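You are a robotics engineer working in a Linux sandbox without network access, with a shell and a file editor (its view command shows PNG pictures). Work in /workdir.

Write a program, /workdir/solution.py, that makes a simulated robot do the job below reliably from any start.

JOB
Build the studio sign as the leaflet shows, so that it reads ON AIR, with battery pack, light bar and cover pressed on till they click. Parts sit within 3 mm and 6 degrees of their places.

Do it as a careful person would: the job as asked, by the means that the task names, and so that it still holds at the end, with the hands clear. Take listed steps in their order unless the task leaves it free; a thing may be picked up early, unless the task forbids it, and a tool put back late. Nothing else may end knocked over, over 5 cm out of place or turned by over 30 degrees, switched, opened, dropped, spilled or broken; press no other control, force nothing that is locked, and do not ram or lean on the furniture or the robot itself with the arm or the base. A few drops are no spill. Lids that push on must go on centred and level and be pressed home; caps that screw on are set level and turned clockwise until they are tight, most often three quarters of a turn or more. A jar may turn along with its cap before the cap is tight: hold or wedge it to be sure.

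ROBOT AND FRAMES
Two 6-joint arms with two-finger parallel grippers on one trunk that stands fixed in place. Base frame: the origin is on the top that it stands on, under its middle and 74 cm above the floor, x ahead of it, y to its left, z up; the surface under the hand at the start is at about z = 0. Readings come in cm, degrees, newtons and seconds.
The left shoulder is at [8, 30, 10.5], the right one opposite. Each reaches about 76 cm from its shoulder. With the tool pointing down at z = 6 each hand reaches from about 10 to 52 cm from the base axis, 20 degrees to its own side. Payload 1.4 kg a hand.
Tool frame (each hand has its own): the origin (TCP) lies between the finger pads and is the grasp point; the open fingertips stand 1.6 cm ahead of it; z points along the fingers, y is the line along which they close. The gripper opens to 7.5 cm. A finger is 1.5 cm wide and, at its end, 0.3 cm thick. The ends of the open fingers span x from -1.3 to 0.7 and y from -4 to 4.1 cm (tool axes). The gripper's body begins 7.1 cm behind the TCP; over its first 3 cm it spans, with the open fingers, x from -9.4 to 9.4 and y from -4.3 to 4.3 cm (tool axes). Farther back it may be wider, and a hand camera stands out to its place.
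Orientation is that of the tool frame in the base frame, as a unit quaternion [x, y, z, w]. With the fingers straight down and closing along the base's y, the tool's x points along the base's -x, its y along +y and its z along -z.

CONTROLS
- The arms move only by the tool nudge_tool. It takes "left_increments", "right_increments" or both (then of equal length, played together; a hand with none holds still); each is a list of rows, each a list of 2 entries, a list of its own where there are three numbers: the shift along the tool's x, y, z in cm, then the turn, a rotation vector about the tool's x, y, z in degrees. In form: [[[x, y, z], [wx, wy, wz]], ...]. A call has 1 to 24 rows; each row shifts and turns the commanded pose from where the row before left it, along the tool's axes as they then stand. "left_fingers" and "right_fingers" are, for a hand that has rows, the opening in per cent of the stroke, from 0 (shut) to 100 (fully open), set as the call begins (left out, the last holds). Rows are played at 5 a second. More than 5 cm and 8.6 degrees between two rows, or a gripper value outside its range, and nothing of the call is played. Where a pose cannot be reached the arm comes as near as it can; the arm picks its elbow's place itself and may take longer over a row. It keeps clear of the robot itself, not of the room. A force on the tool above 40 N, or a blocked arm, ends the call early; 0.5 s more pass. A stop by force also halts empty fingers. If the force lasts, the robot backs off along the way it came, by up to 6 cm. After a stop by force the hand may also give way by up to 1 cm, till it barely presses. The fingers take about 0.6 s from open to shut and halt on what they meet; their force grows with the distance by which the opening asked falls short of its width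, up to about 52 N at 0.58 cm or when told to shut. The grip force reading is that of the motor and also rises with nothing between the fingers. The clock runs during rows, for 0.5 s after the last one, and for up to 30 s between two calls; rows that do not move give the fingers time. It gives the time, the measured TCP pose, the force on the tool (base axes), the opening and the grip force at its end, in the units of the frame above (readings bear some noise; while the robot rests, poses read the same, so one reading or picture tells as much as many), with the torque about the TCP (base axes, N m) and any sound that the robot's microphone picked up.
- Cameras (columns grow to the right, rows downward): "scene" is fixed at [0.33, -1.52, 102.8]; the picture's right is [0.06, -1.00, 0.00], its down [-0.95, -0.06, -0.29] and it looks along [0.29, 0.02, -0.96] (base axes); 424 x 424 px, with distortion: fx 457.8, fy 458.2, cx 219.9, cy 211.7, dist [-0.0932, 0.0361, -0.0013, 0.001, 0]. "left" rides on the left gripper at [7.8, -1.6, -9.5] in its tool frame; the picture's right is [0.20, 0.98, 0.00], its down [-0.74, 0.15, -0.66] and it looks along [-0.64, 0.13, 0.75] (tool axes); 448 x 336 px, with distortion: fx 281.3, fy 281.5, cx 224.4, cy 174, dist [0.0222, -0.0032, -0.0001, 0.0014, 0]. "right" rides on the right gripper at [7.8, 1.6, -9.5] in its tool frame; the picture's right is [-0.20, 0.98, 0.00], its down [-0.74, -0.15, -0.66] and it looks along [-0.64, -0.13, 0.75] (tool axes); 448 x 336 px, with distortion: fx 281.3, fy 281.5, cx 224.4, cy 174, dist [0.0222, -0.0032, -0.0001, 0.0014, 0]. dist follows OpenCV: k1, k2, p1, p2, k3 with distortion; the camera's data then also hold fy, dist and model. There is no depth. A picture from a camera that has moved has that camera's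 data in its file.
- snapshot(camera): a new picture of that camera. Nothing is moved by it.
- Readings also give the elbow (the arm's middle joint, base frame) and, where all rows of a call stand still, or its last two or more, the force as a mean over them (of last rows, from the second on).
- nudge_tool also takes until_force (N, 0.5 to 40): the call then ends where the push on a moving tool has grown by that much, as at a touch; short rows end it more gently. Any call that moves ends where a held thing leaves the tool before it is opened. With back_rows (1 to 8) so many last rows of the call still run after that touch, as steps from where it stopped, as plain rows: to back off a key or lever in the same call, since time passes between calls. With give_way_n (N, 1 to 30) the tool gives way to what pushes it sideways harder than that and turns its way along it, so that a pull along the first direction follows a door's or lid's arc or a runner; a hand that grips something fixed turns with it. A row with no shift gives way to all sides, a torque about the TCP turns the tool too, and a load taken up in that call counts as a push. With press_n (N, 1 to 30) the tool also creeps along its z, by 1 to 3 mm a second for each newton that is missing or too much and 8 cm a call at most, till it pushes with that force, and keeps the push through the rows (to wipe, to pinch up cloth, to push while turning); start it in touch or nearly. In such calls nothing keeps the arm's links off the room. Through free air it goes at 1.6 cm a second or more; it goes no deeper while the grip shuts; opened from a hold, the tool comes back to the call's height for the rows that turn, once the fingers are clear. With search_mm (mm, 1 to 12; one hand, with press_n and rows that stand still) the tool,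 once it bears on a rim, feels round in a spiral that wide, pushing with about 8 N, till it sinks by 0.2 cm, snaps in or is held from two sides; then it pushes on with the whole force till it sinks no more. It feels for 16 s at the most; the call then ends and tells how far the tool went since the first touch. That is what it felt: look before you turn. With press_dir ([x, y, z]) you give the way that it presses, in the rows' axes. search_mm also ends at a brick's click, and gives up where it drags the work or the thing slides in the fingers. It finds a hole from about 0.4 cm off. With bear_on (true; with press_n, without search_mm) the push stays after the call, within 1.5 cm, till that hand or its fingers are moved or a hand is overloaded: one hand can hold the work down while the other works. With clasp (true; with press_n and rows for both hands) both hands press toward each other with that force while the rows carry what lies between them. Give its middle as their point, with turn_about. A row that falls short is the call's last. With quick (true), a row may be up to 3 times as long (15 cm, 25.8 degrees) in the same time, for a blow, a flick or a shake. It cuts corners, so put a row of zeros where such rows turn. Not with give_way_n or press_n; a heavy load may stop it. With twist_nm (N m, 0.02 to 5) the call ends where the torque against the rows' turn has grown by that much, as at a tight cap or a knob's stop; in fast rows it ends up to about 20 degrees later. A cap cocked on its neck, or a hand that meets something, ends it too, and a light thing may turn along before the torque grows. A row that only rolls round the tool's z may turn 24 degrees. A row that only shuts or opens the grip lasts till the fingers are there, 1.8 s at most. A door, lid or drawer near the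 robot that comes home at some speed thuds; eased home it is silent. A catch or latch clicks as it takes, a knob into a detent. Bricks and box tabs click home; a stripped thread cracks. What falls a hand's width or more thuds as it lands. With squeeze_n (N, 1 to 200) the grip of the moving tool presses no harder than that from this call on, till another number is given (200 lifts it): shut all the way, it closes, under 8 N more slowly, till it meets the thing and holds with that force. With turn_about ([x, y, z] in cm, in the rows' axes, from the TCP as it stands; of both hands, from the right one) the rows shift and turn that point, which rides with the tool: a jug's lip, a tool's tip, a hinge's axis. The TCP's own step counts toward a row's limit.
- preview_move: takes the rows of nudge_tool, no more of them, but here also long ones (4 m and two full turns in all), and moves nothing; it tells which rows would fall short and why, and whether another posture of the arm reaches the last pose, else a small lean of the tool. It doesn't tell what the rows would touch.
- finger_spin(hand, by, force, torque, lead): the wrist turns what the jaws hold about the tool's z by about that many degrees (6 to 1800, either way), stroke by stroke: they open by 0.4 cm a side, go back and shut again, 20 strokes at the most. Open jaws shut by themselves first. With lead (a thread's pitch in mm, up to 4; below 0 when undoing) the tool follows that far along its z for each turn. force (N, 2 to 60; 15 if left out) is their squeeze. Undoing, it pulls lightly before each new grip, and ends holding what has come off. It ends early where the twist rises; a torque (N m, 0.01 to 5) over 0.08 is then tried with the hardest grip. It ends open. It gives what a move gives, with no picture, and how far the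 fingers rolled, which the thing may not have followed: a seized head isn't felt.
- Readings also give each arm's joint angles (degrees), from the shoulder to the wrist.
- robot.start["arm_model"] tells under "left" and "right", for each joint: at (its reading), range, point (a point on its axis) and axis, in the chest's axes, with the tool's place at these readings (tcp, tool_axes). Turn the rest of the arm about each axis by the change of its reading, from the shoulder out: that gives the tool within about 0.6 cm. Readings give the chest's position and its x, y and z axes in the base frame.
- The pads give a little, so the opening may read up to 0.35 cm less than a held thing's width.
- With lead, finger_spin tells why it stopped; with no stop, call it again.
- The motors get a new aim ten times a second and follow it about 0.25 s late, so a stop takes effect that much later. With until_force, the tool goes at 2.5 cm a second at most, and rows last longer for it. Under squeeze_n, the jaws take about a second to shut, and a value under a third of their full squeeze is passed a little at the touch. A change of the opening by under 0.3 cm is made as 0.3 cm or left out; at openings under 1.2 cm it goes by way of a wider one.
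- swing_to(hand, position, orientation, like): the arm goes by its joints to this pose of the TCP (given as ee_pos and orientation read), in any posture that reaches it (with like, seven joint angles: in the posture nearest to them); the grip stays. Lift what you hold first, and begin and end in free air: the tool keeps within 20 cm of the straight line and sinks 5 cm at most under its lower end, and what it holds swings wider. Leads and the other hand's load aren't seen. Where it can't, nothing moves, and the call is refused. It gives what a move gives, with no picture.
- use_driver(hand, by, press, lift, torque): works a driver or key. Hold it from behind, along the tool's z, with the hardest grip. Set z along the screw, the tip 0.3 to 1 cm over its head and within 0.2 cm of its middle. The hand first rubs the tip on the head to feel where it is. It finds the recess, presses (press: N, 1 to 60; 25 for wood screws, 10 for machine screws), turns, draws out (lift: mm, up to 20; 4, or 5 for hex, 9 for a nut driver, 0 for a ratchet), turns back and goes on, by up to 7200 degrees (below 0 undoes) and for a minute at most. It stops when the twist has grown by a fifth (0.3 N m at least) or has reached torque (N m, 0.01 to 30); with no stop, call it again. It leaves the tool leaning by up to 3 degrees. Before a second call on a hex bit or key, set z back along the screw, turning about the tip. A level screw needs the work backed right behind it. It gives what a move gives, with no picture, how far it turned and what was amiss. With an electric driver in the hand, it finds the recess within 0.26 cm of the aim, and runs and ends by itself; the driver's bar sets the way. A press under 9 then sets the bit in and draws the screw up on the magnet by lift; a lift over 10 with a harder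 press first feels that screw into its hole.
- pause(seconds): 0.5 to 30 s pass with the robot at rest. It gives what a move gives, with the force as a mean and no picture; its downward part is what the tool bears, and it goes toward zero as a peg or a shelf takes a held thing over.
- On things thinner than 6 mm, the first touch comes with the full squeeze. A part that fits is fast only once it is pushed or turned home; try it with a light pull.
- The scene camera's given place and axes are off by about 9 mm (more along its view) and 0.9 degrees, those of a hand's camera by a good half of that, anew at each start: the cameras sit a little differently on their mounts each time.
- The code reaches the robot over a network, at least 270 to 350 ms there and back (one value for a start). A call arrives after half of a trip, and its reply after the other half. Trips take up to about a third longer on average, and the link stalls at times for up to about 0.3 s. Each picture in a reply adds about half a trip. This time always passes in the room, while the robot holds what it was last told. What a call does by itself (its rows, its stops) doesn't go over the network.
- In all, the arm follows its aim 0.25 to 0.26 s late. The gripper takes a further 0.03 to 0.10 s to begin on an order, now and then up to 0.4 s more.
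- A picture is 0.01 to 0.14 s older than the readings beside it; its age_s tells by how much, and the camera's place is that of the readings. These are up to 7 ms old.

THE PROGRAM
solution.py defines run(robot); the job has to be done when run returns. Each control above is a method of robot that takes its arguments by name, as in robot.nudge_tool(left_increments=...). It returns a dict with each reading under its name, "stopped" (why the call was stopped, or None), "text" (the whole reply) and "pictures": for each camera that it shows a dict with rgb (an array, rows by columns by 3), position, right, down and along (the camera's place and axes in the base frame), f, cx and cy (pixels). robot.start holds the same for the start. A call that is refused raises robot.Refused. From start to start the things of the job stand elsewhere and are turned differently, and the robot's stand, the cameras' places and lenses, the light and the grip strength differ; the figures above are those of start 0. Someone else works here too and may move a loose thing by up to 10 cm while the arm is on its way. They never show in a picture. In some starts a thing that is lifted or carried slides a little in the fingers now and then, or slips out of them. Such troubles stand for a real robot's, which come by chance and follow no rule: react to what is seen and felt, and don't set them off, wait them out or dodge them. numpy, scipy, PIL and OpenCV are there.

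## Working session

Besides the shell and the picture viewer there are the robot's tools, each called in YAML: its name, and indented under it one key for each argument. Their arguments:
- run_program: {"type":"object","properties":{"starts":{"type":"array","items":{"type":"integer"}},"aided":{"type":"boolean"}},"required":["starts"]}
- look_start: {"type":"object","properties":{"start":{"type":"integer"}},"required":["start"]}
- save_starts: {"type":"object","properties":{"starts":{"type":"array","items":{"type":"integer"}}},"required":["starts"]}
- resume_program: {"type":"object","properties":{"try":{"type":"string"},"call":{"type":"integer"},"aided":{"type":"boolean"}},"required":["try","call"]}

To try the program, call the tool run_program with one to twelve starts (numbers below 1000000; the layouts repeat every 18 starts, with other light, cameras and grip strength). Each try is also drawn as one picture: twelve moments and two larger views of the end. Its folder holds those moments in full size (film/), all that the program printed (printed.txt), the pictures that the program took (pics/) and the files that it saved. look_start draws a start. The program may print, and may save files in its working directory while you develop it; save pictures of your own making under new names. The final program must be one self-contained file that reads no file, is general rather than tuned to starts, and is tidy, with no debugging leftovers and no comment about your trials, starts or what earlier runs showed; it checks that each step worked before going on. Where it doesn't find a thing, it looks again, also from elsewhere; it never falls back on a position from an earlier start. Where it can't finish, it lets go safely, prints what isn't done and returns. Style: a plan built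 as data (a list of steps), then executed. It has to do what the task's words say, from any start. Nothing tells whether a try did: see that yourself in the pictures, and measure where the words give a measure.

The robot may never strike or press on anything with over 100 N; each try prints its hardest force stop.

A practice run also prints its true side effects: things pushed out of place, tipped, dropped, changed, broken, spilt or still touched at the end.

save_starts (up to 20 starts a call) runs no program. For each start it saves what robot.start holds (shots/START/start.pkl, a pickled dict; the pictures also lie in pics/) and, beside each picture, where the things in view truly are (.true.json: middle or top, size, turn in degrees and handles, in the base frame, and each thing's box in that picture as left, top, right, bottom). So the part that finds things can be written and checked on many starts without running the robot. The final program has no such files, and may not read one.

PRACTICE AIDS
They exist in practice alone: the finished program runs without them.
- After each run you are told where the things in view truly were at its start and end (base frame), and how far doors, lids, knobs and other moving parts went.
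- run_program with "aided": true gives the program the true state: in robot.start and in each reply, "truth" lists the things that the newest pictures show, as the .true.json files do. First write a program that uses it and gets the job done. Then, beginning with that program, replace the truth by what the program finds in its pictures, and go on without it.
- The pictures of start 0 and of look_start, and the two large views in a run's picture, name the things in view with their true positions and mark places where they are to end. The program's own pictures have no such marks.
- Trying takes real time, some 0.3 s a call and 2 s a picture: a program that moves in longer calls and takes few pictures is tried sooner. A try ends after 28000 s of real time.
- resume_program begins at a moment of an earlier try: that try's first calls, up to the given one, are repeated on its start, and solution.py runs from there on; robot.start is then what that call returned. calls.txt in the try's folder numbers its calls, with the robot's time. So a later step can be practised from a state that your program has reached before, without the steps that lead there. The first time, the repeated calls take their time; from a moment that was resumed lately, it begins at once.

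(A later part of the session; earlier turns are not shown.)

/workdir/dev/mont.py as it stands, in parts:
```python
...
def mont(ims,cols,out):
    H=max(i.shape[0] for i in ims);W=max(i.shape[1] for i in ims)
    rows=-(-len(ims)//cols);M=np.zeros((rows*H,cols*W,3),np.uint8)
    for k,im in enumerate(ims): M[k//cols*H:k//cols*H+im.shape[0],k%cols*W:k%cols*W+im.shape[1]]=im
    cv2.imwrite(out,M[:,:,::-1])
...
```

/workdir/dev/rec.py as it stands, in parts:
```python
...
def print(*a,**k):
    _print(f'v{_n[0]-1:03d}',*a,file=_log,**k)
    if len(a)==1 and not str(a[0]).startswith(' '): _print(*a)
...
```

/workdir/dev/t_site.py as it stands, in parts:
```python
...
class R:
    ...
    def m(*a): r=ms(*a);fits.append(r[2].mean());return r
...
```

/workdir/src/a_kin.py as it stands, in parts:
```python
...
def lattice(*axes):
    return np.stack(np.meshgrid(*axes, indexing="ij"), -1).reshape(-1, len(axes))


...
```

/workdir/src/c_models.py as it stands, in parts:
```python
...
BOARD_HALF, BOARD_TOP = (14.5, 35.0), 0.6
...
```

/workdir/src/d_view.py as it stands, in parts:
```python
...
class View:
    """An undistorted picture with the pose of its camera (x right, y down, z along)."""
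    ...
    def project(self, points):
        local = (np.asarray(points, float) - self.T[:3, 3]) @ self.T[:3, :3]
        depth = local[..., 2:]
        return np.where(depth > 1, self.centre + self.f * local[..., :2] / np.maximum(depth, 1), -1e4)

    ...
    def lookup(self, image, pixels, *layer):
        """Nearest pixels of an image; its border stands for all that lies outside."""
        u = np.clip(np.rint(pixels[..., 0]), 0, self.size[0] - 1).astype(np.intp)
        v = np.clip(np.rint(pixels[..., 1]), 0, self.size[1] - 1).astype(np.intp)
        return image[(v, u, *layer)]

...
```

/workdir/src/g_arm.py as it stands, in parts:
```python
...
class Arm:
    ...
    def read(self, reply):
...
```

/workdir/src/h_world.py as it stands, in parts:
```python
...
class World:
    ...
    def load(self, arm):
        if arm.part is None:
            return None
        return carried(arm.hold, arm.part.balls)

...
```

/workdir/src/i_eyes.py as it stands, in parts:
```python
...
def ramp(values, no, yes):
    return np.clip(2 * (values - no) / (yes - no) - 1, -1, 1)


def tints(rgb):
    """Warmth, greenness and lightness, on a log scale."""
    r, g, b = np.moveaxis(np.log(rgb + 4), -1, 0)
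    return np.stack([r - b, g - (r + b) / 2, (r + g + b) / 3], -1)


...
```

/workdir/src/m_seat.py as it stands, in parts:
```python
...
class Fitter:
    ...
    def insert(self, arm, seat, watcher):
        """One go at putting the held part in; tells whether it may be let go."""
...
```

```bash
cd /workdir; cat src/l_skills.py src/m_seat.py
```

```text
# ---------------------------------------------------------------- handling the parts

TIPS = np.array([(-0.15, -1, 1.6), (-0.15, 1, 1.6), (0, 0, -1.0)])
IN_OTHER_HAND = np.diag([0.5, 0.5, 0.5, 1.5, 1.5, 1.5]) ** 2
TRANSFERS, HOLD_SEEN = 6, 0.41


def underside(part):
    return part.shape.corners[::2]


class Hands:
    """Picks parts up, passes them on and puts them down."""

    def __init__(self, world, eyes, finder, planner):
        self.world, self.eyes, self.finder, self.planner = world, eyes, finder, planner

    def held(self, arm):
        """The present hold as an option for the planner."""
        grasp = copy.copy(arm.grasp)
        grasp.T = inv(arm.hold)
        return Option(0, arm, grasp)

    def watcher(self, arm, place):
        """Takes the other hand to where it sees the held part come down on a place; None if it cannot get there."""
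        part = arm.part
        keep_clear = [b for h in (0, part.depth + 3) for b in arm.boxes(arm.joints(shift(0, 0, h) @ place @ inv(arm.hold)))]
        low = apply(shift(0, 0, part.depth + 0.5) @ place, underside(part))
        points = np.vstack([low, (low + low.mean(0)) / 2, low + (0, 0, part.shape.high[2] / 2)])
        return self.eyes.go_to_see([self.world.other(arm)], points, 26 if part.long else 20,
                                   lambda sight: 10 * (np.abs(sight @ place[:3, 1]) - 0.7) ** 2 + 10 * (sight[:, 2] + 0.55) ** 2,
                                   [part], keep_clear)

    def check_hold(self, arm, slack, watcher=None):
        """Looks how the part sits in the hand; tells whether it is clearly seen there."""
        part, views = arm.part, [self.eyes.look(eye) for eye in (arm, watcher) if eye]
        if part.tall and not watcher:
            views.append(self.eyes.scene())
        h0 = arm.hold  #DBG
        hold, fit = self.eyes.measure_held(arm, views, slack)
        if fit < 0.5:
            wider = self.eyes.measure_held(arm, views, slack + 0.4)
            print('  narrow %.2f wide %.2f' % (fit, wider[1]))  #DBG
            if wider[1] > max(0.58, fit + 0.2):
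                hold, fit = wider
        if fit > HOLD_SEEN:
            arm.hold = hold
        print('  hold', ' '.join('%.2f' % v.fit for v in views), 'fit %.2f' % fit, untwist(arm.hold @ inv(h0), h0[:3, 3]), off_truth(part, arm.pose() @ arm.hold))  #DBG
        if part.lamps is not None and fit > 0.45:
            lit = glow(self.finder.study(views[0], [part]), part, arm.pose() @ arm.hold, self.eyes.occluders([part]))
            print('  glow', lit)  #DBG
            if lit < -0.8:
                arm.hold, arm.grasp = arm.hold @ part.upside_down, copy.copy(arm.grasp)
                arm.grasp.T = part.upside_down @ arm.grasp.T
                raise Trouble(f"the {part.name} is held the wrong way up")
        return fit > HOLD_SEEN

    def grip(self, part, option, sight):
        """Lines the open hand up with the part as sight finds it in a view, closes in and shuts the fingers on it."""
        arm, grasp = option.arm, option.grasp
        for _ in range(3):
            place = sight(self.eyes.look(arm))
            tools = self.planner.ways_in(part, grasp, place, option.lean)
            if np.linalg.norm((apply(inv(tools[-1]) @ arm.pose(), FINGERTIP) - FINGERTIP)[:2]) < 0.35:
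                break
            arm.slide(tools[-1])
        for goal, step in ((tools[1], 0.7), (tools[0], 0.35)):
            arm.slide(goal, step=step)
            if (inv(goal) @ arm.pose())[2, 3] < -0.8:
                grasp.cost += 1.5
                arm.relax()
                arm.slide(tools[-1])
                raise Trouble(f"something is in the way of the {arm.side} hand")
        arm.settle(tools[0], TIPS, 0.15, 2)
        arm.fingers(0)
        print('  closed', grasp.width, arm.opening, untwist(inv(grasp.T) @ inv(place) @ arm.pose(), FINGERTIP))  #DBG
        if not max(-0.45, -0.6 * grasp.width) < arm.opening - grasp.width < 0.2:
            grasp.cost += 1.5
            arm.fingers(min(STROKE, max(arm.opening, grasp.width) + RELEASE_GAP))
            arm.slide(tools[-1])
            raise Trouble(f"the fingers missed the {part.name}")
        arm.part, arm.grasp, arm.hold = part, grasp, grasp.between_pads(inv(arm.pose()) @ place)

    def open_at(self, option, part, place, opening, make_way=2):
        """Takes a hand to where its approach to a part begins."""
        arm = option.arm
        if opening < arm.opening:
            arm.fingers(opening)
        self.world.travel(arm, arm.joints(self.planner.ways_in(part, option.grasp, place, option.lean)[-1]), make_way)
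        if opening > arm.opening + 0.2:
            arm.fingers(opening)

    def pick_up(self, part, option):
        self.open_at(option, part, part.pose, option.opening)
        try:
            self.grip(part, option, lambda view: self.finder.sight(part, view))
        finally:
            part.doubt = None
        option.arm.slide(shift(0, 0, LIFT) @ option.arm.pose(), step=0.5)

    def let_go(self, arm):
        part, grasp = arm.part, self.held(arm).grasp
        part.pose, part.doubt, arm.part = arm.pose() @ arm.hold, LEVEL + PROPPED / 4, None
        arm.fingers(min(STROKE, grasp.width + RELEASE_GAP))
        arm.slide(arm.pose() @ shift(0, 0, -stand_off(part, grasp)), step=0.5)

    def set_down(self, arm, place):
        part = arm.part
        self.world.travel(arm, arm.joints(shift(0, 0, LIFT) @ place @ inv(arm.hold)))
        self.check_hold(arm, 0.4)
        arm.slide(shift(0, 0, 0.8) @ place @ inv(arm.hold))
        arm.slide(shift(0, 0, -0.2) @ place @ inv(arm.hold), step=0.2, touching=True)
        print('  down', untwist(arm.pose() @ arm.hold @ inv(place), place[:3, 3]))  #DBG
        self.let_go(arm)
        part.pose = place

    def put_aside(self, arm):
        """Sets the held part down wherever there is room for it."""
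        part, grasp = arm.part, self.held(arm).grasp
        self.planner.survey()
        obstacles = self.world.obstacles([part])
        places = self.planner.spots(part, min(ATTITUDES, key=lambda R: R[2] @ grasp.T[:3, 2]))
        strains = self.planner.strain(arm, (places @ grasp.T)[:, None])
        for place in places[np.argsort(strains)[:60]]:
            if np.isfinite(self.planner.put(arm, part, grasp, place, LIFT, obstacles)):
                return self.set_down(arm, place)
        raise Trouble(f"there is no room to put the {part.name} down")

    def hand_over(self, giver, place, option):
        part, sightings = giver.part, []

        def sight(view):
            expected, doubt = (sightings[-1], IN_OTHER_HAND / 4) if sightings else (giver.pose() @ giver.hold, IN_OTHER_HAND)
            doubt = doubt + sum(self.world.calibration.uncertainty(arm.side, arm.q, apply(expected, part.middle))
                                for arm in (giver, option.arm))
            seen, fit = self.eyes.fit_part(part, expected, [view], doubt)
            print('  hand-over %.2f fit %.2f' % (view.fit, fit), untwist(seen @ inv(expected), apply(seen, part.middle)), off_truth(part, seen))  #DBG
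            if fit > 0.45:
                sightings.append(seen)
            if not sightings:
                raise Trouble(f"the {part.name} is not clearly seen in the {giver.side} hand")
            return sightings[-1]

        self.world.travel(giver, giver.joints(place @ inv(giver.hold)))
        self.check_hold(giver, 0.4)
        self.open_at(option, part, giver.pose() @ giver.hold, min(STROKE, option.grasp.width + APPROACH_GAP), 0)
        self.grip(part, option, sight)
        self.let_go(giver)

    def bring(self, part):
        """Takes the part, by as many transfers as it needs, into a hand that can seat it; gives that hand and the seat."""
        for _ in range(TRANSFERS):
            if not self.world.holder(part):
                picks = self.planner.picks(part, part.pose, part.grasps)
                move = self.planner.next_move(part, picks)
                print(' pick', move.arm.side, move.move, round(move.cost, 1), move.grasp.width, move.grasp.T[:3, 2], move.arm.reply['t'])  #DBG
                self.pick_up(part, next(pick for pick in picks if (pick.arm, pick.grasp) == (move.arm, move.grasp)))
            arm = self.world.holder(part)
            move = self.planner.next_move(part, [self.held(arm)])
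            print(' move', arm.side, move.move, round(move.cost, 1), arm.grasp.T[:3, 2], arm.reply['t'])  #DBG
            if move.move == "seat":
                return arm, move.seat
            if move.move == "set down":
                self.set_down(arm, move.place)
            else:
                self.hand_over(arm, move.place, move.taker)
        raise Trouble(f"the {part.name} could not be brought to its place")


# ---------------------------------------------------------------- fitting the parts into the sign

HOVER, ENTERED, CAPTURE, FLEX = 0.5, 0.6, 0.12, 0.017
DIPS, ENTRIES = 8, 3
PRESSES, POKES = (15, 21, 26), (20, 27, 33)
REACHES = (0.25, 0.3, 0.35, 0.4, 0.45, 0.5, 0.55, 0.6)
ZIGZAG = [reach * (-1) ** k * Y for k, reach in enumerate(REACHES)]
STAR = [reach * rot(Z, 153 * k) @ Y for k, reach in enumerate(np.repeat(REACHES[:5], 2))]


def wiggle(force):
    """A push straight down that sways round a little, to help a part down its lead-in."""
    return [-Z * force * 0.6] + [force * (0.3 * rot(Z, turn) @ X - Z) for turn in range(0, 576, 72)] + [-Z * force]


def captured(landings, holes, blur):
    return 1 / (1 + np.exp(np.minimum(30, (cdist(landings, holes, "chebyshev") - CAPTURE) / blur)))


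class Opening:
    """The opening for a held part. Both ends of the part's underside are given as offsets from its rim, the first end first."""

    def __init__(self, arm, seat, end):
        self.arm, half = arm, arm.part.shape.high[0]
        self.turn = np.eye(4) if end > 0 else HALF_TURN
        self.rim = shift(0, 0, arm.part.depth) @ seat @ self.turn
        self.marks = np.array([(half, 0, 0), (-half, 0, 0)])

    def point(self, end):
        return apply(self.arm.hold @ self.turn, self.marks[end])

    def ends(self):
        return apply(inv(self.rim) @ self.arm.pose() @ self.arm.hold @ self.turn, self.marks) - self.marks

    def tool(self, ends):
        first, second = self.marks + ends
        along = unit(first - second)
        across = unit(np.cross(Z, along))
        place = pose(np.column_stack([along, across, np.cross(along, across)]), (first + second) / 2)
        return self.rim @ place @ self.turn @ inv(self.arm.hold)

    def sinks(self):
        """Tells whether a short part has gone in; one that stands in the lead-in is helped by a push."""
        depth = -self.ends()[:, 2].mean()
        for force, least in ((5, -1), (10, -0.08)):
            if least < depth < 0.45:
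                self.arm.push(self.arm.hold[:3, 3], wiggle(force))
                depth = -self.ends()[:, 2].mean() - FLEX * force
                print('       push', force, '%.2f' % depth)  #DBG
        return depth > 0.35

    def dip(self):
        """Dips a short part onto the rim, each time where the opening is now most likely to be, until it goes in."""
        holes = lattice(*[np.arange(-0.6, 0.61, 0.06)] * 2, [0])
        chances, correction = np.exp(-0.5 * (holes ** 2).sum(1) / 0.16 ** 2), np.zeros(3)
        for _ in range(DIPS):
            aim = holes[(captured(holes, holes, 0.05) @ chances).argmax()]
            self.arm.slide(*[self.tool(aim + correction + h * Z) for h in (1.0, 0.7, -0.65)], step=0.3, touching=True)
            landing = self.ends().mean(0) * (1, 1, 0)
            print('     dip', aim[:2], self.ends().ravel())  #DBG
            if self.sinks():
                return np.abs(self.ends().mean(0)[:2]).max() < 0.7
            chances *= 1 - 0.7 * captured([landing], holes, 0.03)[0]
            correction = np.clip(correction - 0.6 * (landing - aim), -0.5, 0.5)
            self.arm.relax()
        return False

    def rub(self, hover, end, strokes, holding=(0, 0, 0)):
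        """Bears on the rim with one end of a long part and rubs about until it sinks in; gives how deep it is then.

        Meanwhile the first end can be kept where it is by a holding force.
        """
        arm, point = self.arm, self.point(end)
        give = arm.give(point)
        against_drift = np.clip(np.linalg.solve(give[:2, :2], give[:2, 2]), -0.25, 0.25) * (not end)
        weight, steady = arm.bias_for(point, [*against_drift, -1]), arm.bias_for(self.point(0), self.rim[:3, :3] @ holding)
        most = min(5, 2 / give[2, 2], (40 if arm.part.tall else 28) / np.linalg.norm(arm.pose()[:2, :3] @ point))
        force, windup, trim, searched = min(3, most, 0.75 / give[2, 2]), 0.4, np.zeros((2, 3)), (strokes is STAR, 1, 0)
        aim = hover - np.outer((not end, 1), Z) * (hover[end, 2] + 0.1)
        arm.slide(self.tool(hover), step=0.25, touching=True)
        print('     hover', self.ends().ravel())  #DBG
        arm.slide(self.tool(hover), start=self.tool(hover), bias=steady)
        arm.slide(self.tool(aim), start=self.tool(hover), step=0.2, bias=steady)
        print('     touch', self.ends().ravel())  #DBG
        arm.slide(self.tool(aim), start=self.tool(aim), bias=steady + weight * force)
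        for stroke in [*strokes, None]:
            depth, miss = -self.ends()[end, 2], self.ends() - aim
            print('     rub', end, self.ends().ravel(), 'w %.2f F %.1f' % (windup, force), trim.ravel())  #DBG
            if abs(miss[end, 1]) > 0.95 or end and miss[0, 0] > 0.55:
                return -math.inf
            if depth > min(ENTERED, 0.55 * arm.part.depth) or stroke is None:
                return depth if abs(miss[end, 1]) < 0.6 else -math.inf
            if end:
                trim[:, 2] = np.maximum(-1, trim[:, 2] - 0.7 * np.maximum(0, miss[:, 2] - 0.3))
            elif strokes is ZIGZAG:
                trim[:, 0] = np.clip(trim[0, 0] - 0.5 * miss[0, 0], -0.5, 0.3)
            way = unit((stroke - miss[end]) * searched + 0.01 * stroke)
            goal, force = aim + trim, min(most, 1.2 * force)
            goal[end] += stroke + windup * way - max(0, depth) * Z
            arm.slide(self.tool(goal), step=0.22, bias=steady + weight * force)
            short = (stroke - (self.ends() - aim)[end]) * searched
            windup = np.clip(windup + 0.5 * short @ way, 0, 1.3)
            trim[end] += 0.5 * short


class Fitter:
    """Brings a held part into its opening and presses it home."""

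    def __init__(self, world, hands):
        self.world, self.hands = world, hands

    def height(self, arm, seat):
        """How far the highest corner of the held part's underside is above its seat."""
        return apply(arm.pose() @ arm.hold, underside(arm.part))[:, 2].max() - seat[2, 3]

    def enter(self, arm, seat, watcher):
        """Brings the part a little way into its opening: a short part at once, a long one end by end."""
        part = arm.part
        in_slot = part.long and not part.on_pins
        first = np.outer((HOVER, HOVER + 1.5 * part.long + 0.9 * part.tall), Z) - in_slot * (0.35 - 0.2 * part.tall) * X
        opening = max((Opening(arm, seat, end) for end in (1, -1)),
                      key=lambda o: min(4, leeway(arm.joints(o.tool(first)))) - np.linalg.norm(o.point(0)) / 10
                      - 10 * part.tall * arm.give(o.point(0))[2, 2])
        arm.slide(opening.tool(first + 0.5 * Z), step=0.5)
        self.hands.check_hold(arm, 0.15, watcher)
        if not part.long:
            return opening.dip()
        if opening.rub(first, 0, ZIGZAG if in_slot else STAR) < 0.4:
            return False
        found = opening.ends()[0] * (part.on_pins, 1, 0) + 0.1 * in_slot * X
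        second = found + np.outer((-min(1.2, 0.8 * part.depth), HOVER + 0.2), Z)
        if part.tall:
            return opening.rub(second, 1, ZIGZAG, 2 * X) > 0.4
        return opening.rub(second, 1, ZIGZAG, in_slot * X - 1.3 * Z) > 0.1

    def lower(self, arm, seat):
        """Runs a tall part down between its rails; tells whether it got to the bottom."""
        for level in (5.5, 3, 1.5, -0.3):
            arm.slide(shift(0, 0, level) @ seat @ inv(arm.hold), step=0.45, touching=True)
            print('   lower', level, '%.2f' % self.height(arm, seat))  #DBG
            if self.height(arm, seat) > max(level, 0) + 1.2:
                return False
        return True

    def press(self, arm, point, forces):
        """Presses down with a point (tool frame), harder each time, until there is a click."""
        for force in forces:
            if not arm.clicked:
                arm.push(point, [-Z * force * share for share in (0.7, 0.9, 1, 1)])
                print('   press', force, arm.clicked, apply(arm.pose(), point), arm.reply[arm.side + '_force'])  #DBG
                if arm.hitch:
                    break
        arm.relax()

    def press_home(self, arm, seat, watcher):
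        """Presses the held part down; tells whether it clicked or is seen to stand at the bottom of its opening."""
        part = arm.part
        if part.clicks:
            self.press(arm, arm.hold[:3, 3], PRESSES)
        else:
            for force in (5, 9):
                arm.push(arm.hold[:3, 3], wiggle(force))
                print('   seat push', force, '%.2f' % self.height(arm, seat))  #DBG
                if arm.hitch or self.height(arm, seat) < 0.2:
                    break
            arm.relax()
        if not (arm.clicked or part.tall):
            self.hands.check_hold(arm, 0.25, watcher)
            print('   height %.2f' % self.height(arm, seat), 'apart %.2f' % part.apart(arm.pose() @ arm.hold, seat), off_truth(part, seat))  #DBG
        return arm.clicked or (self.height(arm, seat) < 0.55 + 0.2 * part.tall
                               and (part.long or part.apart(arm.pose() @ arm.hold, seat) < 1.2))

    def insert(self, arm, seat, watcher):
        """One go at putting the held part in; tells whether it may be let go."""
        try:
            entered = self.enter(arm, seat, watcher) or arm.clicked
            print('  entered', entered, arm.reply['t'], off_truth(arm.part, seat))  #DBG
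            return entered and (not arm.part.tall or self.lower(arm, seat)) and self.press_home(arm, seat, watcher)
        except Trouble as trouble:
            print('  in insert:', trouble)  #DBG
            if arm.part is None:
                raise trouble
            return arm.clicked

    def seat(self, arm, seat):
        """Seats the held part and lets go of it. One that will not go in is lifted clear, and its grasp falls from favour."""
        part, watcher = arm.part, None
        self.world.travel(arm, arm.joints(shift(0, 0, part.depth + 2.5) @ seat @ inv(arm.hold)))
        arm.clicked = False
        for attempt in range(ENTRIES):
            if watcher is None and (attempt or part.needs_watching):
                watcher = self.hands.watcher(arm, seat)
            if not self.hands.check_hold(arm, 0.5, watcher):
                if attempt == 0:
                    continue
                if not part.tall:
                    self.hands.put_aside(arm)
                    raise Trouble(f"the {part.name} was not held as planned")
            nearly_home = arm.joints(shift(0, 0, 0.3) @ seat @ inv(arm.hold))
            if self.world.room(arm, nearly_home[None], arm.opening, [PLINTH] + HOLDERS)[0] < 0:
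                raise Trouble(f"the {part.name} sits too deep in the {arm.side} hand")
            if self.insert(arm, seat, watcher):
                part.seated = part.clicks and arm.clicked
                self.hands.let_go(arm)
                part.pose = seat
                return
            arm.slide(shift(0, 0, part.depth + 1.8 - self.height(arm, seat)) @ arm.pose(), step=0.4)
        arm.grasp.cost += 7 * (not part.tall)
        raise Trouble(f"the {part.name} did not go into its place")

    def poke(self, part):
        """Presses a part that stands on its catch with the shut fingertips until it clicks."""
        planner, seat = self.hands.planner, part.seats[0]
        option = cheapest(planner.picks(part, seat, part.pokes, [(0, 0, 0)]))
        if option is None:
            raise Trouble(f"no hand can press on the {part.name}")
        arm, tools = option.arm, planner.ways_in(part, option.grasp, shift(0, 0, 0.2) @ seat)
        option.grasp.cost += 2
        self.hands.open_at(option, part, seat, 0)
        arm.slide(tools[2])
        self.hands.eyes.look(arm)
        arm.slide(tools[1], step=0.35)
        arm.settle(tools[1], FINGERTIP[None], 0.15, 2)
        arm.clicked = False
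        arm.slide(shift(0, 0, -0.2) @ tools[0], step=0.25, touching=True)
        print('  poke', arm.side, option.grasp.T[:3, 2], off_truth(part, seat))  #DBG
        self.press(arm, apply(inv(option.grasp.T), part.shape.high[2] * Z), POKES)
        part.seated, part.doubt = arm.clicked, None
        arm.slide(tools[-1])
        if not part.seated:
            raise Trouble(f"the {part.name} did not click")
```

```bash
cd /workdir; cat src/n_job.py; cat dev/rec.py dev/common.py dev/sv.py dev/mk.py
```

```text
# ---------------------------------------------------------------- the job

LETTERS = ["letter " + name for name in "ONRIA"]
LEAFLET_ORDER = ["battery pack", "light bar", *LETTERS, "red panel", "cover"]
PLAN = [
    *[("wake", side + " arm") for side in SIDE],
    ("survey", "work board"),
    *[("calibrate", side + " arm") for side in SIDE],
    *[("find", name) for name in LEAFLET_ORDER],
    ("fit", "battery pack"),
    ("fit", "light bar"),
    *[("fit", name) for name in LETTERS],
    *[("check", name) for name in LETTERS],
    ("fit", "red panel"),
    ("fit", "cover"),
    *[("park", side + " arm") for side in SIDE],
]
TRIES = {"wake": 5, "survey": 5, "calibrate": 4, "find": 2, "fit": 12, "check": 5, "park": 4}
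MAY_FAIL = ("find", "check", "park")
RAISED = [np.array([0.0, 12, 70, 84, 90, 0]), np.array([0.0, -20, 96, 80, 90, 0])]
BEARINGS = ((-60, 34, 0), (10, 28, 8), (-25, 30, -4), (40, 30, 4), (-90, 28, 8))


class Job:
    """The steps of the plan. Each raises Trouble unless it has seen to it that it is done, and may be run again."""

    def __init__(self, robot):
        self.world = World(robot, [battery_pack(), light_bar(), *map(letter, LETTER_Y), red_panel(), sign_cover()])
        self.eyes, self.planner = Eyes(robot, self.world), Planner(self.world)
        self.finder = Finder(self.world, self.eyes)
        self.hands = Hands(self.world, self.eyes, self.finder, self.planner)
        self.fitter = Fitter(self.world, self.hands)
        self.things = {**self.world.parts, **{side + " arm": arm for side, arm in self.world.arms.items()}}

    def wake(self, arm):
        """Raises the arm out of the picture and finds how its camera sits."""
        if np.abs(arm.q - FOLDED).max() > 20:
            self.world.go_along(arm, [arm.q, *RAISED, FOLDED])
        if self.eyes.calibrate_mount(arm) < 0.55:
            self.world.go_along(arm, [arm.q, arm.q + (3, 0, 0, -4, 0, 0)])
            raise Trouble(f"the {arm.side} camera does not show the fingers clearly")

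    def survey(self, _):
        """Finds the board and the leaflet. The panel and the cover will first be looked for in their holders."""
        for arm in self.world.arms.values():
            if self.world.failures or self.eyes.hidden_by(arm, FOLDED) > self.eyes.hidden_by(arm, STRETCHED) + 0.15:
                arm.rest = STRETCHED
            if not arm.is_parked():
                self.world.go_along(arm, [arm.q, arm.rest])
        self.finder.find_leaflet(self.eyes.find_site())
        self.world.parts["red panel"].pose = PANEL_CLIPS @ pose(rot(X, -3), (0, -0.22, 0))
        self.world.parts["cover"].pose = COVER_RESTS

    def calibrate(self, arm):
        """Looks at the plinth from several sides until the arm's true place is known."""
        side, good = SIDE[arm.side], 0
        for bearing, distance, aside in BEARINGS:
            along = rot(Z, bearing * side) @ rot(Y, 55) @ X
            points = lattice((-11, -2), (-10, 10), [PLINTH_TOP]) + side * aside * Y
            if self.eyes.go_to_see([arm], points, distance, lambda sight: 8 * (1 - sight @ along)):
                good += self.eyes.look(arm).fit > 0.55
            if good == 2:
                return
        raise Trouble(f"the {arm.side} camera does not show the board clearly")

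    def find(self, part):
        self.finder.locate(part)

    def fit(self, part):
        """Brings the part to its place. A click shows that it is home; parts without a catch are looked at."""
        if part.seated:
            return
        if not self.world.holder(part):
            if self.world.failures:
                part.doubt = None
            self.finder.review()
            self.finder.locate(part)
        if not part.is_home():
            self.fitter.seat(*self.hands.bring(part))
            if part.seated:
                return
            self.finder.confirm(part)
            if not part.is_home():
                raise Trouble(f"the {part.name} is not in its place")
        if part.clicks:
            self.fitter.poke(part)
        part.pose, part.seated = part.seats[0], True

    def check(self, part):
        """Looks again at a part that is in, and fits it anew if it has been pushed out since."""
        if part.seated:
            part.seated = False
            self.finder.confirm(part)
        self.fit(part)

    def park(self, arm):
        self.world.travel(arm, arm.rest)

    def clear_hands(self):
        """Puts down what a hand still holds and takes the hands away."""
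        for arm in self.world.arms.values():
                if arm.part is not None:
                    self.hands.put_aside(arm)
                self.park(arm)

    def carry_out(self, action, name):
        """Tries a step until it is done, and tells whether it is."""
        for failures in range(TRIES[action]):
            self.world.think_again(failures)
            try:
                print('==', action, name, clock(self))  #DBG
                getattr(self, action)(self.things.get(name))
                return True
            except Exception as trouble:
                print(f"{action} {name}: {trouble}")
                if not isinstance(trouble, Trouble): print(traceback.format_exc())  #DBG
        self.clear_hands()
        return False


def run(robot):
    job = Job(robot)
    for action, name in PLAN:
        if not job.carry_out(action, name) and action not in MAY_FAIL:
            break
    undone = [name for name in LEAFLET_ORDER if not job.world.parts[name].seated]
    print("Not done, these are not in place: " + ", ".join(undone) if undone else "The sign is built.")

# ---- development only
import pickle,time,sys,traceback
np.set_printoptions(precision=2,suppress=True,linewidth=200)
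_n=[0];TRUTH={};ROBOT=[None]
NAMES={'battery pack':'battery pack','light bar':'light bar',**{'letter '+c:c.lower()+'-shaped letter' for c in 'ONRIA'},'red panel':'red panel','cover':'sign cover'}
_View_init=View.__init__
def _init(self,picture,camera):
    _View_init(self,picture,camera);self.picture=picture
View.__init__=_init
def keep(view,tag,**more):
    p=dict(view.picture);d=dict(picture=p,T=view.T,free=np.packbits(view.free),tag=tag,fit=getattr(view,'fit',0),**more)
    pickle.dump(d,open(f'v{_n[0]:03d}.pkl','wb'));_n[0]+=1
_log=open('log.txt','w',buffering=1);_print=print
def print(*a,**k):
    _print(f'v{_n[0]-1:03d}',*a,file=_log,**k)
    if len(a)==1 and not str(a[0]).startswith(' '): _print(*a)
class Counted:
    def __init__(s,robot,n=0):
        s.robot=robot;s.n=n;s.start=robot.start;s.Refused=robot.Refused;s.last=robot.start;s.note(robot.start)
    def note(s,r):
        for t in r.get('truth',[]): TRUTH[t['name']]=dict(t,n=s.n)
    def __getattr__(s,k):
        f=getattr(s.robot,k)
        def g(**a):
            r=f(**a);s.n+=1;s.last=r;s.note(r)
            odd=[l for l in r.get('text','').split('\n') if l.strip() and not l.startswith(('t:','left_','right_','chest ','left joints allow','right joints allow','truth','stops so far','stopped in'))]
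            if (odd or r.get('stopped')) and k!='snapshot': print('    !',s.n,(r.get('stopped') or '')[:110],[o[:150] for o in odd])
            return r
        return g
def off_truth(part,T):
    t=TRUTH.get(NAMES[part.name])
    if not t or 'blue work board' not in TRUTH: return ''
    b=np.array(TRUTH['blue work board']['centre'])*(1,1,0)
    return 'truth'+'?'*(t['n']<ROBOT[0].n)+str(np.array(t['centre'])-b-apply(T,part.middle))+f" y{t['yaw']:.0f} t{t['tilt']}"
def clock(job): return f"call {ROBOT[0].n} t {ROBOT[0].last.get('t')} cpu {time.process_time():.0f}"
def _state(w): return dict(call=ROBOT[0].n,parts={p.name:p.pose for p in w.standing()},held={a.part.name:a.pose()@a.hold for a in w.arms.values() if a.part},base=w.calibration.base(),truth=dict(TRUTH),sur=w.surroundings)
_look=Eyes.look;_scene=Eyes.scene
def _rec_look(self,arm):
    v=_look(self,arm);keep(v,'look',side=arm.side,**_state(self.world));return v
def _rec_scene(self):
    v=_scene(self);keep(v,'scene',**_state(self.world));return v
Eyes.look=_rec_look;Eyes.scene=_rec_scene
def checkpoint(job,tag):
    w=job.world
    d=dict(n=ROBOT[0].n,tag=tag,cal=w.calibration.__dict__,scene=job.eyes.scene_pose,sur=w.surroundings,blues=job.finder.blues,truth=TRUTH,parts={p.name:(p.pose,p.last_pose,p.doubt,p.seated,p.credit) for p in w.parts.values()},
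      arms={s:dict(mount=a.mount,rest=a.rest,q=a.q,lead=a.lead,heading=a.heading,hold=a.hold,opening=a.opening,part=a.part and a.part.name,grasp=a.grasp and a.grasp.__dict__) for s,a in w.arms.items()})
    pickle.dump(d,open(f'cp_{ROBOT[0].n:04d}.pkl','wb'))
def restore(job,d):
    w=job.world;w.calibration.__dict__.update(d['cal']);job.eyes.scene_pose=d['scene'];w.surroundings=d['sur'];job.finder.blues=d['blues'];TRUTH.update(d['truth'])
    for n,x in d['parts'].items(): p=w.parts[n];p.pose,p.last_pose,p.doubt,p.seated,p.credit=(*x,1)[:5]
    for s,x in d['arms'].items():
        a=w.arms[s];a.__dict__.update(x);a.part=w.parts.get(x['part'])
        if x['grasp']: a.grasp=Grasp.__new__(Grasp);a.grasp.__dict__.update(x['grasp'])
_fit=Job.fit;_job_init=Job.__init__;_run=run;_seat=Fitter.seat;JOB=[None];RESUME=[None]
def _rec_fit(self,part): checkpoint(self,part.name);return _fit(self,part)
def _rec_seat(self,arm,seat): print('  seat at call',ROBOT[0].n);checkpoint(JOB[0],arm.part.name);return _seat(self,arm,seat)
def _rec_init(self,robot):
    _job_init(self,robot);JOB[0]=self
    if RESUME[0]: restore(self,RESUME[0])
Job.fit=_rec_fit;Job.__init__=_rec_init;Fitter.seat=_rec_seat
def run(robot):
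    ROBOT[0]=robot=Counted(robot)
    if CPS and robot.start.get('t',0)>5:
        d=RESUME[0]=min(CPS,key=lambda d:sum(np.abs(np.delete(robot.start[s+'_joint angles'],2)-d['arms'][s]['q']).sum() for s in SIDE));robot.n=d['n']
        del PLAN[:PLAN.index(('fit',d['tag']))]
    try: _run(robot)
    except Exception: print(traceback.format_exc())
    print('end',clock(None))
_follow=Arm.follow;_moves=open('moves.txt','w',buffering=1)
def _rec_follow(self,postures,*a,**k):
    q0,h0,l0=self.q,self.heading,self.lead;r=_follow(self,postures,*a,**k);R=self.reply;s=self.side
    _moves.write(repr([self.robot.n if hasattr(self.robot,'n') else 0,s,len(postures),int(k.get('touching',0))]+[np.round(x,3).tolist() for x in (q0,postures[-1],self.q,h0,self.heading,l0,self.lead,R[s+'_force'],R[s+'_wrist_torque'])])+'\n');return r
Arm.follow=_rec_follow
def describe(g): return f"| {g.part.name.split()[-1]} up{g.T[2,:3].round(2)} m{g.merit:.1f} e{g.edges:.2f} c{g.colour:.2f} s{g.shown:.2f}"
import sys,time;sys.path.insert(0,'/workdir/dev')
from mont import *
import os
for f in sorted(os.listdir('/workdir/src')):
    if f[0] in os.environ.get('MODS','abcdefghijklmnopqrstuvwxyz'): exec(open(f'/workdir/src/{f}').read())
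from scipy.optimize import least_squares
np.set_printoptions(precision=2,suppress=True,linewidth=200)
def overlay(v,items,s=2,box=None,col=(255,255,0),g=1.3):
    im=(255*np.clip(v.rgb/255,0,1)**(1/g)).astype(np.uint8);im[~v.free]//=2
    x0,y0,x1,y1=box or (0,0,*v.size)
    im=cv2.warpAffine(im,np.array([[s,0,-s*x0],[0,s,-s*y0]],float),(int((x1-x0)*s),int((y1-y0)*s)),flags=cv2.INTER_CUBIC)
    for k,(sh,T) in enumerate(items):
        i=visible_edges(v,sh,T,[o for j,o in enumerate(items) if j!=k])
        for p in v.project(apply(T,sh.points[i])): cv2.circle(im,tuple(np.rint((p-(x0,y0))*s*4).astype(int)),3 if s<3 else 5,col,-1,cv2.LINE_AA,2)
    return im
def views(run):
    out=[]
    for f in sorted(glob.glob(f'/workdir/runs/{run}/v*.pkl')):
        d=pickle.load(open(f,'rb'));v=View(d['picture'],d.get('side','scene'));v.__dict__.update({k:x for k,x in d.items() if k!='free'})
        v.free=np.unpackbits(d['free'])[:v.size[0]*v.size[1]].reshape(v.size[::-1])>0;out.append(v)
    return out
RUNS=sorted(os.path.basename(d) for d in glob.glob('/workdir/runs/010*'))
exec(open("/workdir/dev/common.py").read())
PARTS={p.name:p for p in [battery_pack(),light_bar(),*map(letter,"ONRIA"),red_panel(),sign_cover()]}
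V=views(sys.argv[1]);sc=float(sys.argv[2]);cols=int(sys.argv[3]);ims=[]
for i in sys.argv[4:]:
    v=V[int(i)];it=[(SITE,np.eye(4))]+[(PARTS[n].shape,T) for n,T in {**getattr(v,'parts',{}),**getattr(v,'held',{})}.items()]
    im=overlay(v,it,sc);cv2.putText(im,f"{i} {getattr(v,'side','')} c{getattr(v,'call',0)} {v.fit:.2f}",(4,18),0,.6,(0,255,255),2);ims.append(im)
mont(ims,cols,'/workdir/v/m.png')
"""python3 dev/mk.py [final | experiment,... [checkpoint.pkl ...]]"""
import sys,glob,base64,zlib,pickle
s=''.join(open(f).read() for f in sorted(glob.glob('/workdir/src/*.py')))
if sys.argv[1:]==['final']:
    s=''.join(l for l in s.splitlines(True) if not l.rstrip().endswith('#DBG'))
else:
    s+=open('/workdir/dev/rec.py').read()
    for f in ''.join(sys.argv[1:2]).split(','):
        if f: s+=open(f'/workdir/dev/{f}.py').read()
    cps=[pickle.load(open(f,'rb')) for f in sys.argv[2:]]
    s+=f"\nimport base64,zlib\nCPS=pickle.loads(zlib.decompress(base64.b64decode({base64.b64encode(zlib.compress(pickle.dumps(cps)))!r})))\n"
    print('calls',[(f,d['n']) for f,d in zip(sys.argv[2:],cps)])
open('/workdir/solution.py','w').write(s)
```

```bash
cd /workdir; export OMP_NUM_THREADS=1 OPENBLAS_NUM_THREADS=1; ls runs/042_start314/pics | head -50; cat runs/042_start314/log.txt | head -40; cat dev/mont.py; cat dev/t_site.py; python3 - <<'E'
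import sys; sys.path.insert(0,'dev')
from mont import *
import cv2,numpy as np
from PIL import Image
ims=[np.array(Image.open(f'runs/042_start314/pics/{n}_scene.png').convert('RGB')) for n in ('019','023')]
ims=[cv2.resize(i,None,fx=1.7,fy=1.7) for i in ims]
mont(ims,2,'v/m.png')
E
```

```text
000_left.json
000_left.png
000_right.json
000_right.png
000_scene.json
000_scene.png
004_left.json
004_left.png
006_left.json
006_left.png
008_left.json
008_left.png
013_right.json
013_right.png
015_right.json
015_right.png
017_right.json
017_right.png
019_scene.json
019_scene.png
023_scene.json
023_scene.png
025_scene.json
025_scene.png
026_scene.json
026_scene.png
027_scene.json
027_scene.png
v-01 == wake left arm call 0 t 0.0 cpu 1
v-01 == wake right arm call 7 t None cpu 1
v-01 == survey work board call 14 t None cpu 2
v-01 survey work board: the work board is not to be seen
v-01 == survey work board call 15 t None cpu 2
v-01 survey work board: the work board is not to be seen
v-01 == survey work board call 18 t None cpu 2
v-01 survey work board: the work board is not to be seen
v-01 == survey work board call 20 t None cpu 2
v-01 survey work board: the work board is not to be seen
v-01 == survey work board call 21 t None cpu 2
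v-01 survey work board: the work board is not to be seen
v-01 Not done, these are not in place: battery pack, light bar, letter O, letter N, letter R, letter I, letter A, red panel, cover
v-01 end call 24 t 35.7 cpu 2
import sys,pickle,glob,cv2,numpy as np
def load(run,i):
    f=glob.glob(f'/workdir/runs/{run:03d}_*/snap{i:03d}_*.pkl')[0]
    return pickle.load(open(f,'rb'))
def mont(ims,cols,out):
    H=max(i.shape[0] for i in ims);W=max(i.shape[1] for i in ims)
    rows=-(-len(ims)//cols);M=np.zeros((rows*H,cols*W,3),np.uint8)
    for k,im in enumerate(ims): M[k//cols*H:k//cols*H+im.shape[0],k%cols*W:k%cols*W+im.shape[1]]=im
    cv2.imwrite(out,M[:,:,::-1])
if __name__=='__main__':
    run=int(sys.argv[1]);sc=float(sys.argv[2]);cols=int(sys.argv[3]);ims=[]
    for i in sys.argv[4:]:
        im=list(load(run,int(i))['pictures'].values())[0]['rgb']
        im=cv2.resize(np.ascontiguousarray(im[::-1,::-1]),None,fx=sc,fy=sc,interpolation=cv2.INTER_CUBIC)
        cv2.putText(im,i,(5,20),0,.7,(255,255,0),2);ims.append(im)
    mont(ims,cols,'/workdir/v/m.png')
exec(open('/workdir/dev/common.py').read())
import json
def print_(*a): print(*a)
class R:
    def __init__(s,n): s.start=pickle.load(open(f'/workdir/shots/{n}/start.pkl','rb'))
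    def snapshot(s,camera): return s.start
NAMES={'battery pack':'battery pack','light bar':'light bar',**{'letter '+c:c.lower()+'-shaped letter' for c in 'ONRIA'},'red panel':'red panel','cover':'sign cover'}
for s in map(int,sys.argv[1:]):
    T={t['name']:t for t in json.load(open(f'/workdir/shots/{s}/pics/000_scene.true.json'))['things']}
    b=np.array(T['blue work board']['centre'])*(1,1,0)
    job=Job(R(s));fits=[]
    ms=job.eyes.match_site
    def m(*a): r=ms(*a);fits.append(r[2].mean());return r
    job.eyes.match_site=m
    try: v=job.eyes.find_site()
    except Trouble as e: print(s,e,fits);continue
    B=inv(job.world.calibration.stand)
    job.finder.find_leaflet(v);L=job.world.surroundings[-1]
    out=f"{s} fit {fits[-1]:.2f} off {(B[:2,3]-b[:2]).round(1)} {rotvec(B[:3,:3])[2]:.1f} blue {job.finder.blues['scene'][0].round(2)} leaf {L[0][1,3]-(T['studio sign leaflet']['centre'][1]-b[1]) if 'studio sign leaflet' in T else 99:.1f} {L[1][1]:.0f}"
    for names in (['battery pack'],['light bar'],LETTERS):
        parts=[job.world.parts[n] for n in names];sp=job.finder.patches(v,parts);used=set();tot=got=0
        for n in names:
            if NAMES[n] in T:
                c=np.array(T[NAMES[n]]['centre'])-b
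                if not v.sees(c[None])[0]: continue
                d=[np.linalg.norm((p-c)[:2]) for p in sp];tot+=1
                if d and min(d)<4: got+=1;used|={i for i,x in enumerate(d) if x<4}
        out+=f" | {got}/{tot}+{len(sp)-len(used)}"
    print(out,flush=True)
```

View /workdir/v/m.png

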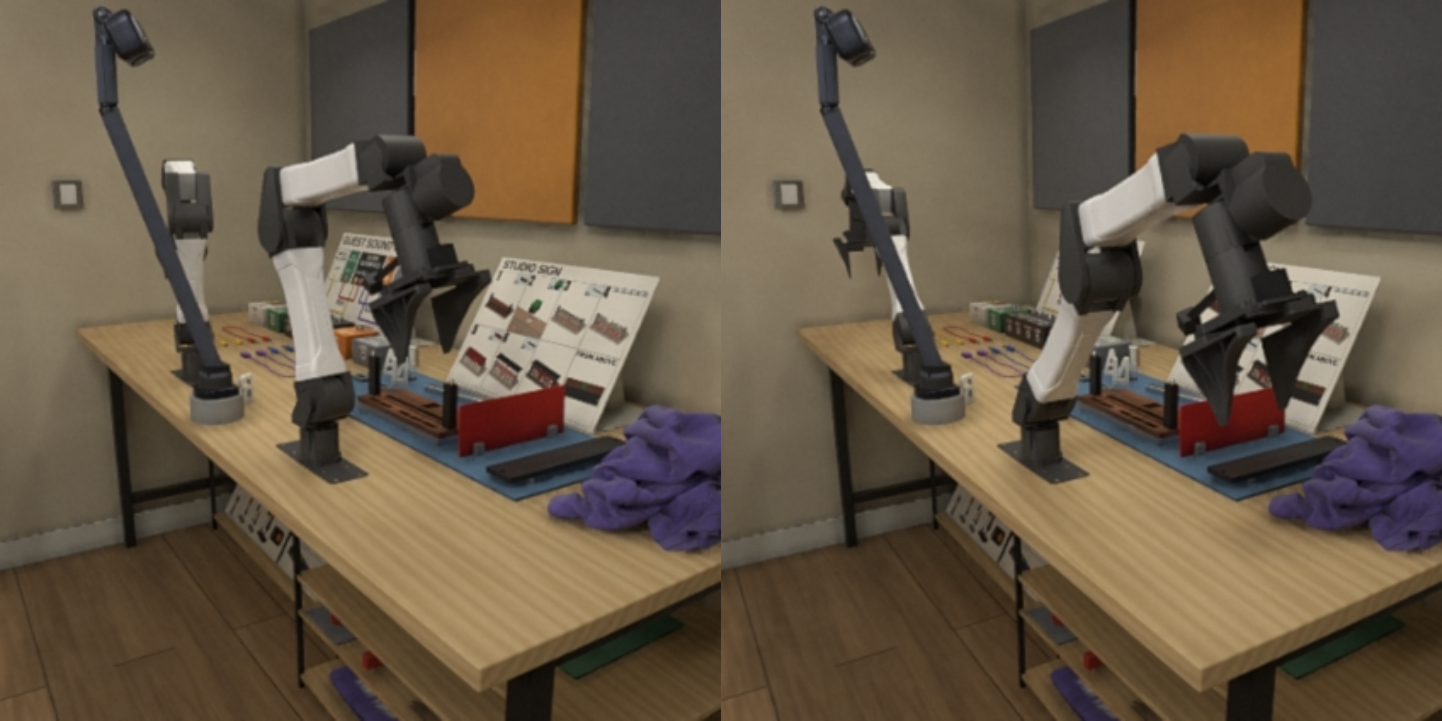

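```bash
cd /workdir; export OMP_NUM_THREADS=1 OPENBLAS_NUM_THREADS=1; cat runs/042_start314/pics/019_scene.json; python3 - <<'E'
import json,glob,os,numpy as np
np.set_printoptions(precision=2,suppress=True,linewidth=200)
rows=[]
seen=set()
for f in sorted(glob.glob('shots/*/pics/000_scene.json'))+sorted(glob.glob('runs/*/pics/000_scene.json')):
    s=f.split('/')[1].split('start')[-1]
    if s in seen: continue
    seen.add(s)
    d=json.load(open(f))
    rows.append((int(s),np.array(d['position']),np.array(d['along']),d.get('f',d.get('fx'))))
print(len(rows))
for r in sorted(rows,key=lambda r:r[2][2],reverse=True)[:24]: print(*r)
E
```

```text
{"position": [-45.08, -130.18, 43.91], "right": [0.8554, -0.5179, 0.0], "down": [-0.1234, -0.2039, -0.9712], "along": [0.503, 0.8308, -0.2383], "f": 442.9, "cx": 219.9, "cy": 211.7, "fy": 443.3, "dist": [-0.0932, 0.0361, -0.0013, 0.001, 0], "model": "radial", "age_s": 0.093}112
314 [ -45.08 -130.18   43.91] [ 0.5   0.83 -0.24] 442.9
229 [-35.12 -57.64  48.9 ] [ 0.67  0.63 -0.4 ] 341.0
213 [-42.57  67.5   96.99] [ 0.55 -0.53 -0.65] 525.6
243 [-40.83  65.34 100.44] [ 0.55 -0.49 -0.68] 525.6
315 [-19.51 -45.59  85.31] [ 0.48  0.49 -0.73] 366.3
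307 [-15.1   51.92  81.49] [ 0.45 -0.49 -0.75] 480.6
112 [-9.94 41.42 89.25] [ 0.36 -0.52 -0.77] 525.6
219 [-7.92 -0.23 62.58] [ 0.59 -0.02 -0.81] 225.7
301 [ -4.07 -44.05  90.76] [ 0.31  0.47 -0.82] 372.7
13 [-23.31 -81.76 152.87] [ 0.29  0.49 -0.82] 525.6
230 [-29.46 -84.56 153.8 ] [ 0.31  0.46 -0.83] 525.6
319 [ -9.63  -0.47 100.79] [ 0.42  0.1  -0.9 ] 382.4
318 [ -8.21 -12.33 105.47] [ 0.28  0.33 -0.9 ] 351.4
224 [-22.04 -50.63 142.52] [ 0.33  0.27 -0.9 ] 472.9
235 [ -8.56  -4.78 101.33] [ 0.39  0.17 -0.91] 400.7
240 [ -5.54 -43.35 109.34] [ 0.28  0.3  -0.91] 361.9
245 [-26.83 -16.95 143.83] [ 0.4   0.03 -0.91] 525.6
119 [-25.79 -15.72 144.25] [ 0.39  0.02 -0.92] 525.6
216 [-7.85 -2.53 99.7 ] [ 0.39  0.03 -0.92] 457.2
211 [ -8.98   6.61 100.76] [ 0.39 -0.01 -0.92] 411.7
116 [-17.18 -47.91 144.73] [ 0.3   0.25 -0.92] 472.8
1 [ -5.16  -3.56 102.79] [ 0.35  0.15 -0.92] 400.0
256 [  1.73  22.36 103.29] [ 0.27 -0.27 -0.92] 454.4
204 [-13.01 -44.73 144.54] [ 0.33  0.18 -0.93] 525.6
```

```bash
cd /workdir; export OMP_NUM_THREADS=1 OPENBLAS_NUM_THREADS=1; cat > dev/t_board.py <<'E'
exec(open('/workdir/dev/common.py').read())
import json
from PIL import Image
def loadpic(f):
    d=json.load(open(f+'.json'));d['rgb']=np.array(Image.open(f+'.png').convert('RGB'));return d
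ims=[]
for n in ('000','019','023'):
    view=View(loadpic(f'/workdir/runs/042_start314/pics/{n}_scene'),'scene')
    xs, ys = np.arange(-5, 80, 0.5), np.arange(-85, 85, 0.5)
    pixels = view.project(lattice(xs, ys, [BOARD_TOP])).reshape(len(xs), len(ys), 2)
    (warm, green, _), shown = np.moveaxis(view.lookup(tints(view.rgb), pixels), -1, 0), view.lookup(view.free, pixels)
    blue = np.minimum(ramp(warm - np.percentile(warm[shown], 6), 0.36, 0.16), ramp(green, -0.2, -0.1))
    print(np.percentile(warm[shown], [1,3,6,10,20]),(blue*shown>0).sum())
    a=view.lookup(view.rgb,pixels).astype(np.uint8)[::-1,::-1];b=np.repeat(((blue*shown+1)*127).astype(np.uint8)[::-1,::-1,None],3,2)
    ims+=[cv2.resize(x,None,fx=2,fy=2) for x in (a,b)]
mont(ims,2,'/workdir/v/m.png')
E
python3 dev/t_board.py
```

```text
[-0.37 -0.33 -0.29 -0.16  0.09] 3352
[-0.36 -0.33 -0.29 -0.17  0.09] 3480
[-0.36 -0.33 -0.29 -0.16  0.09] 3419
```

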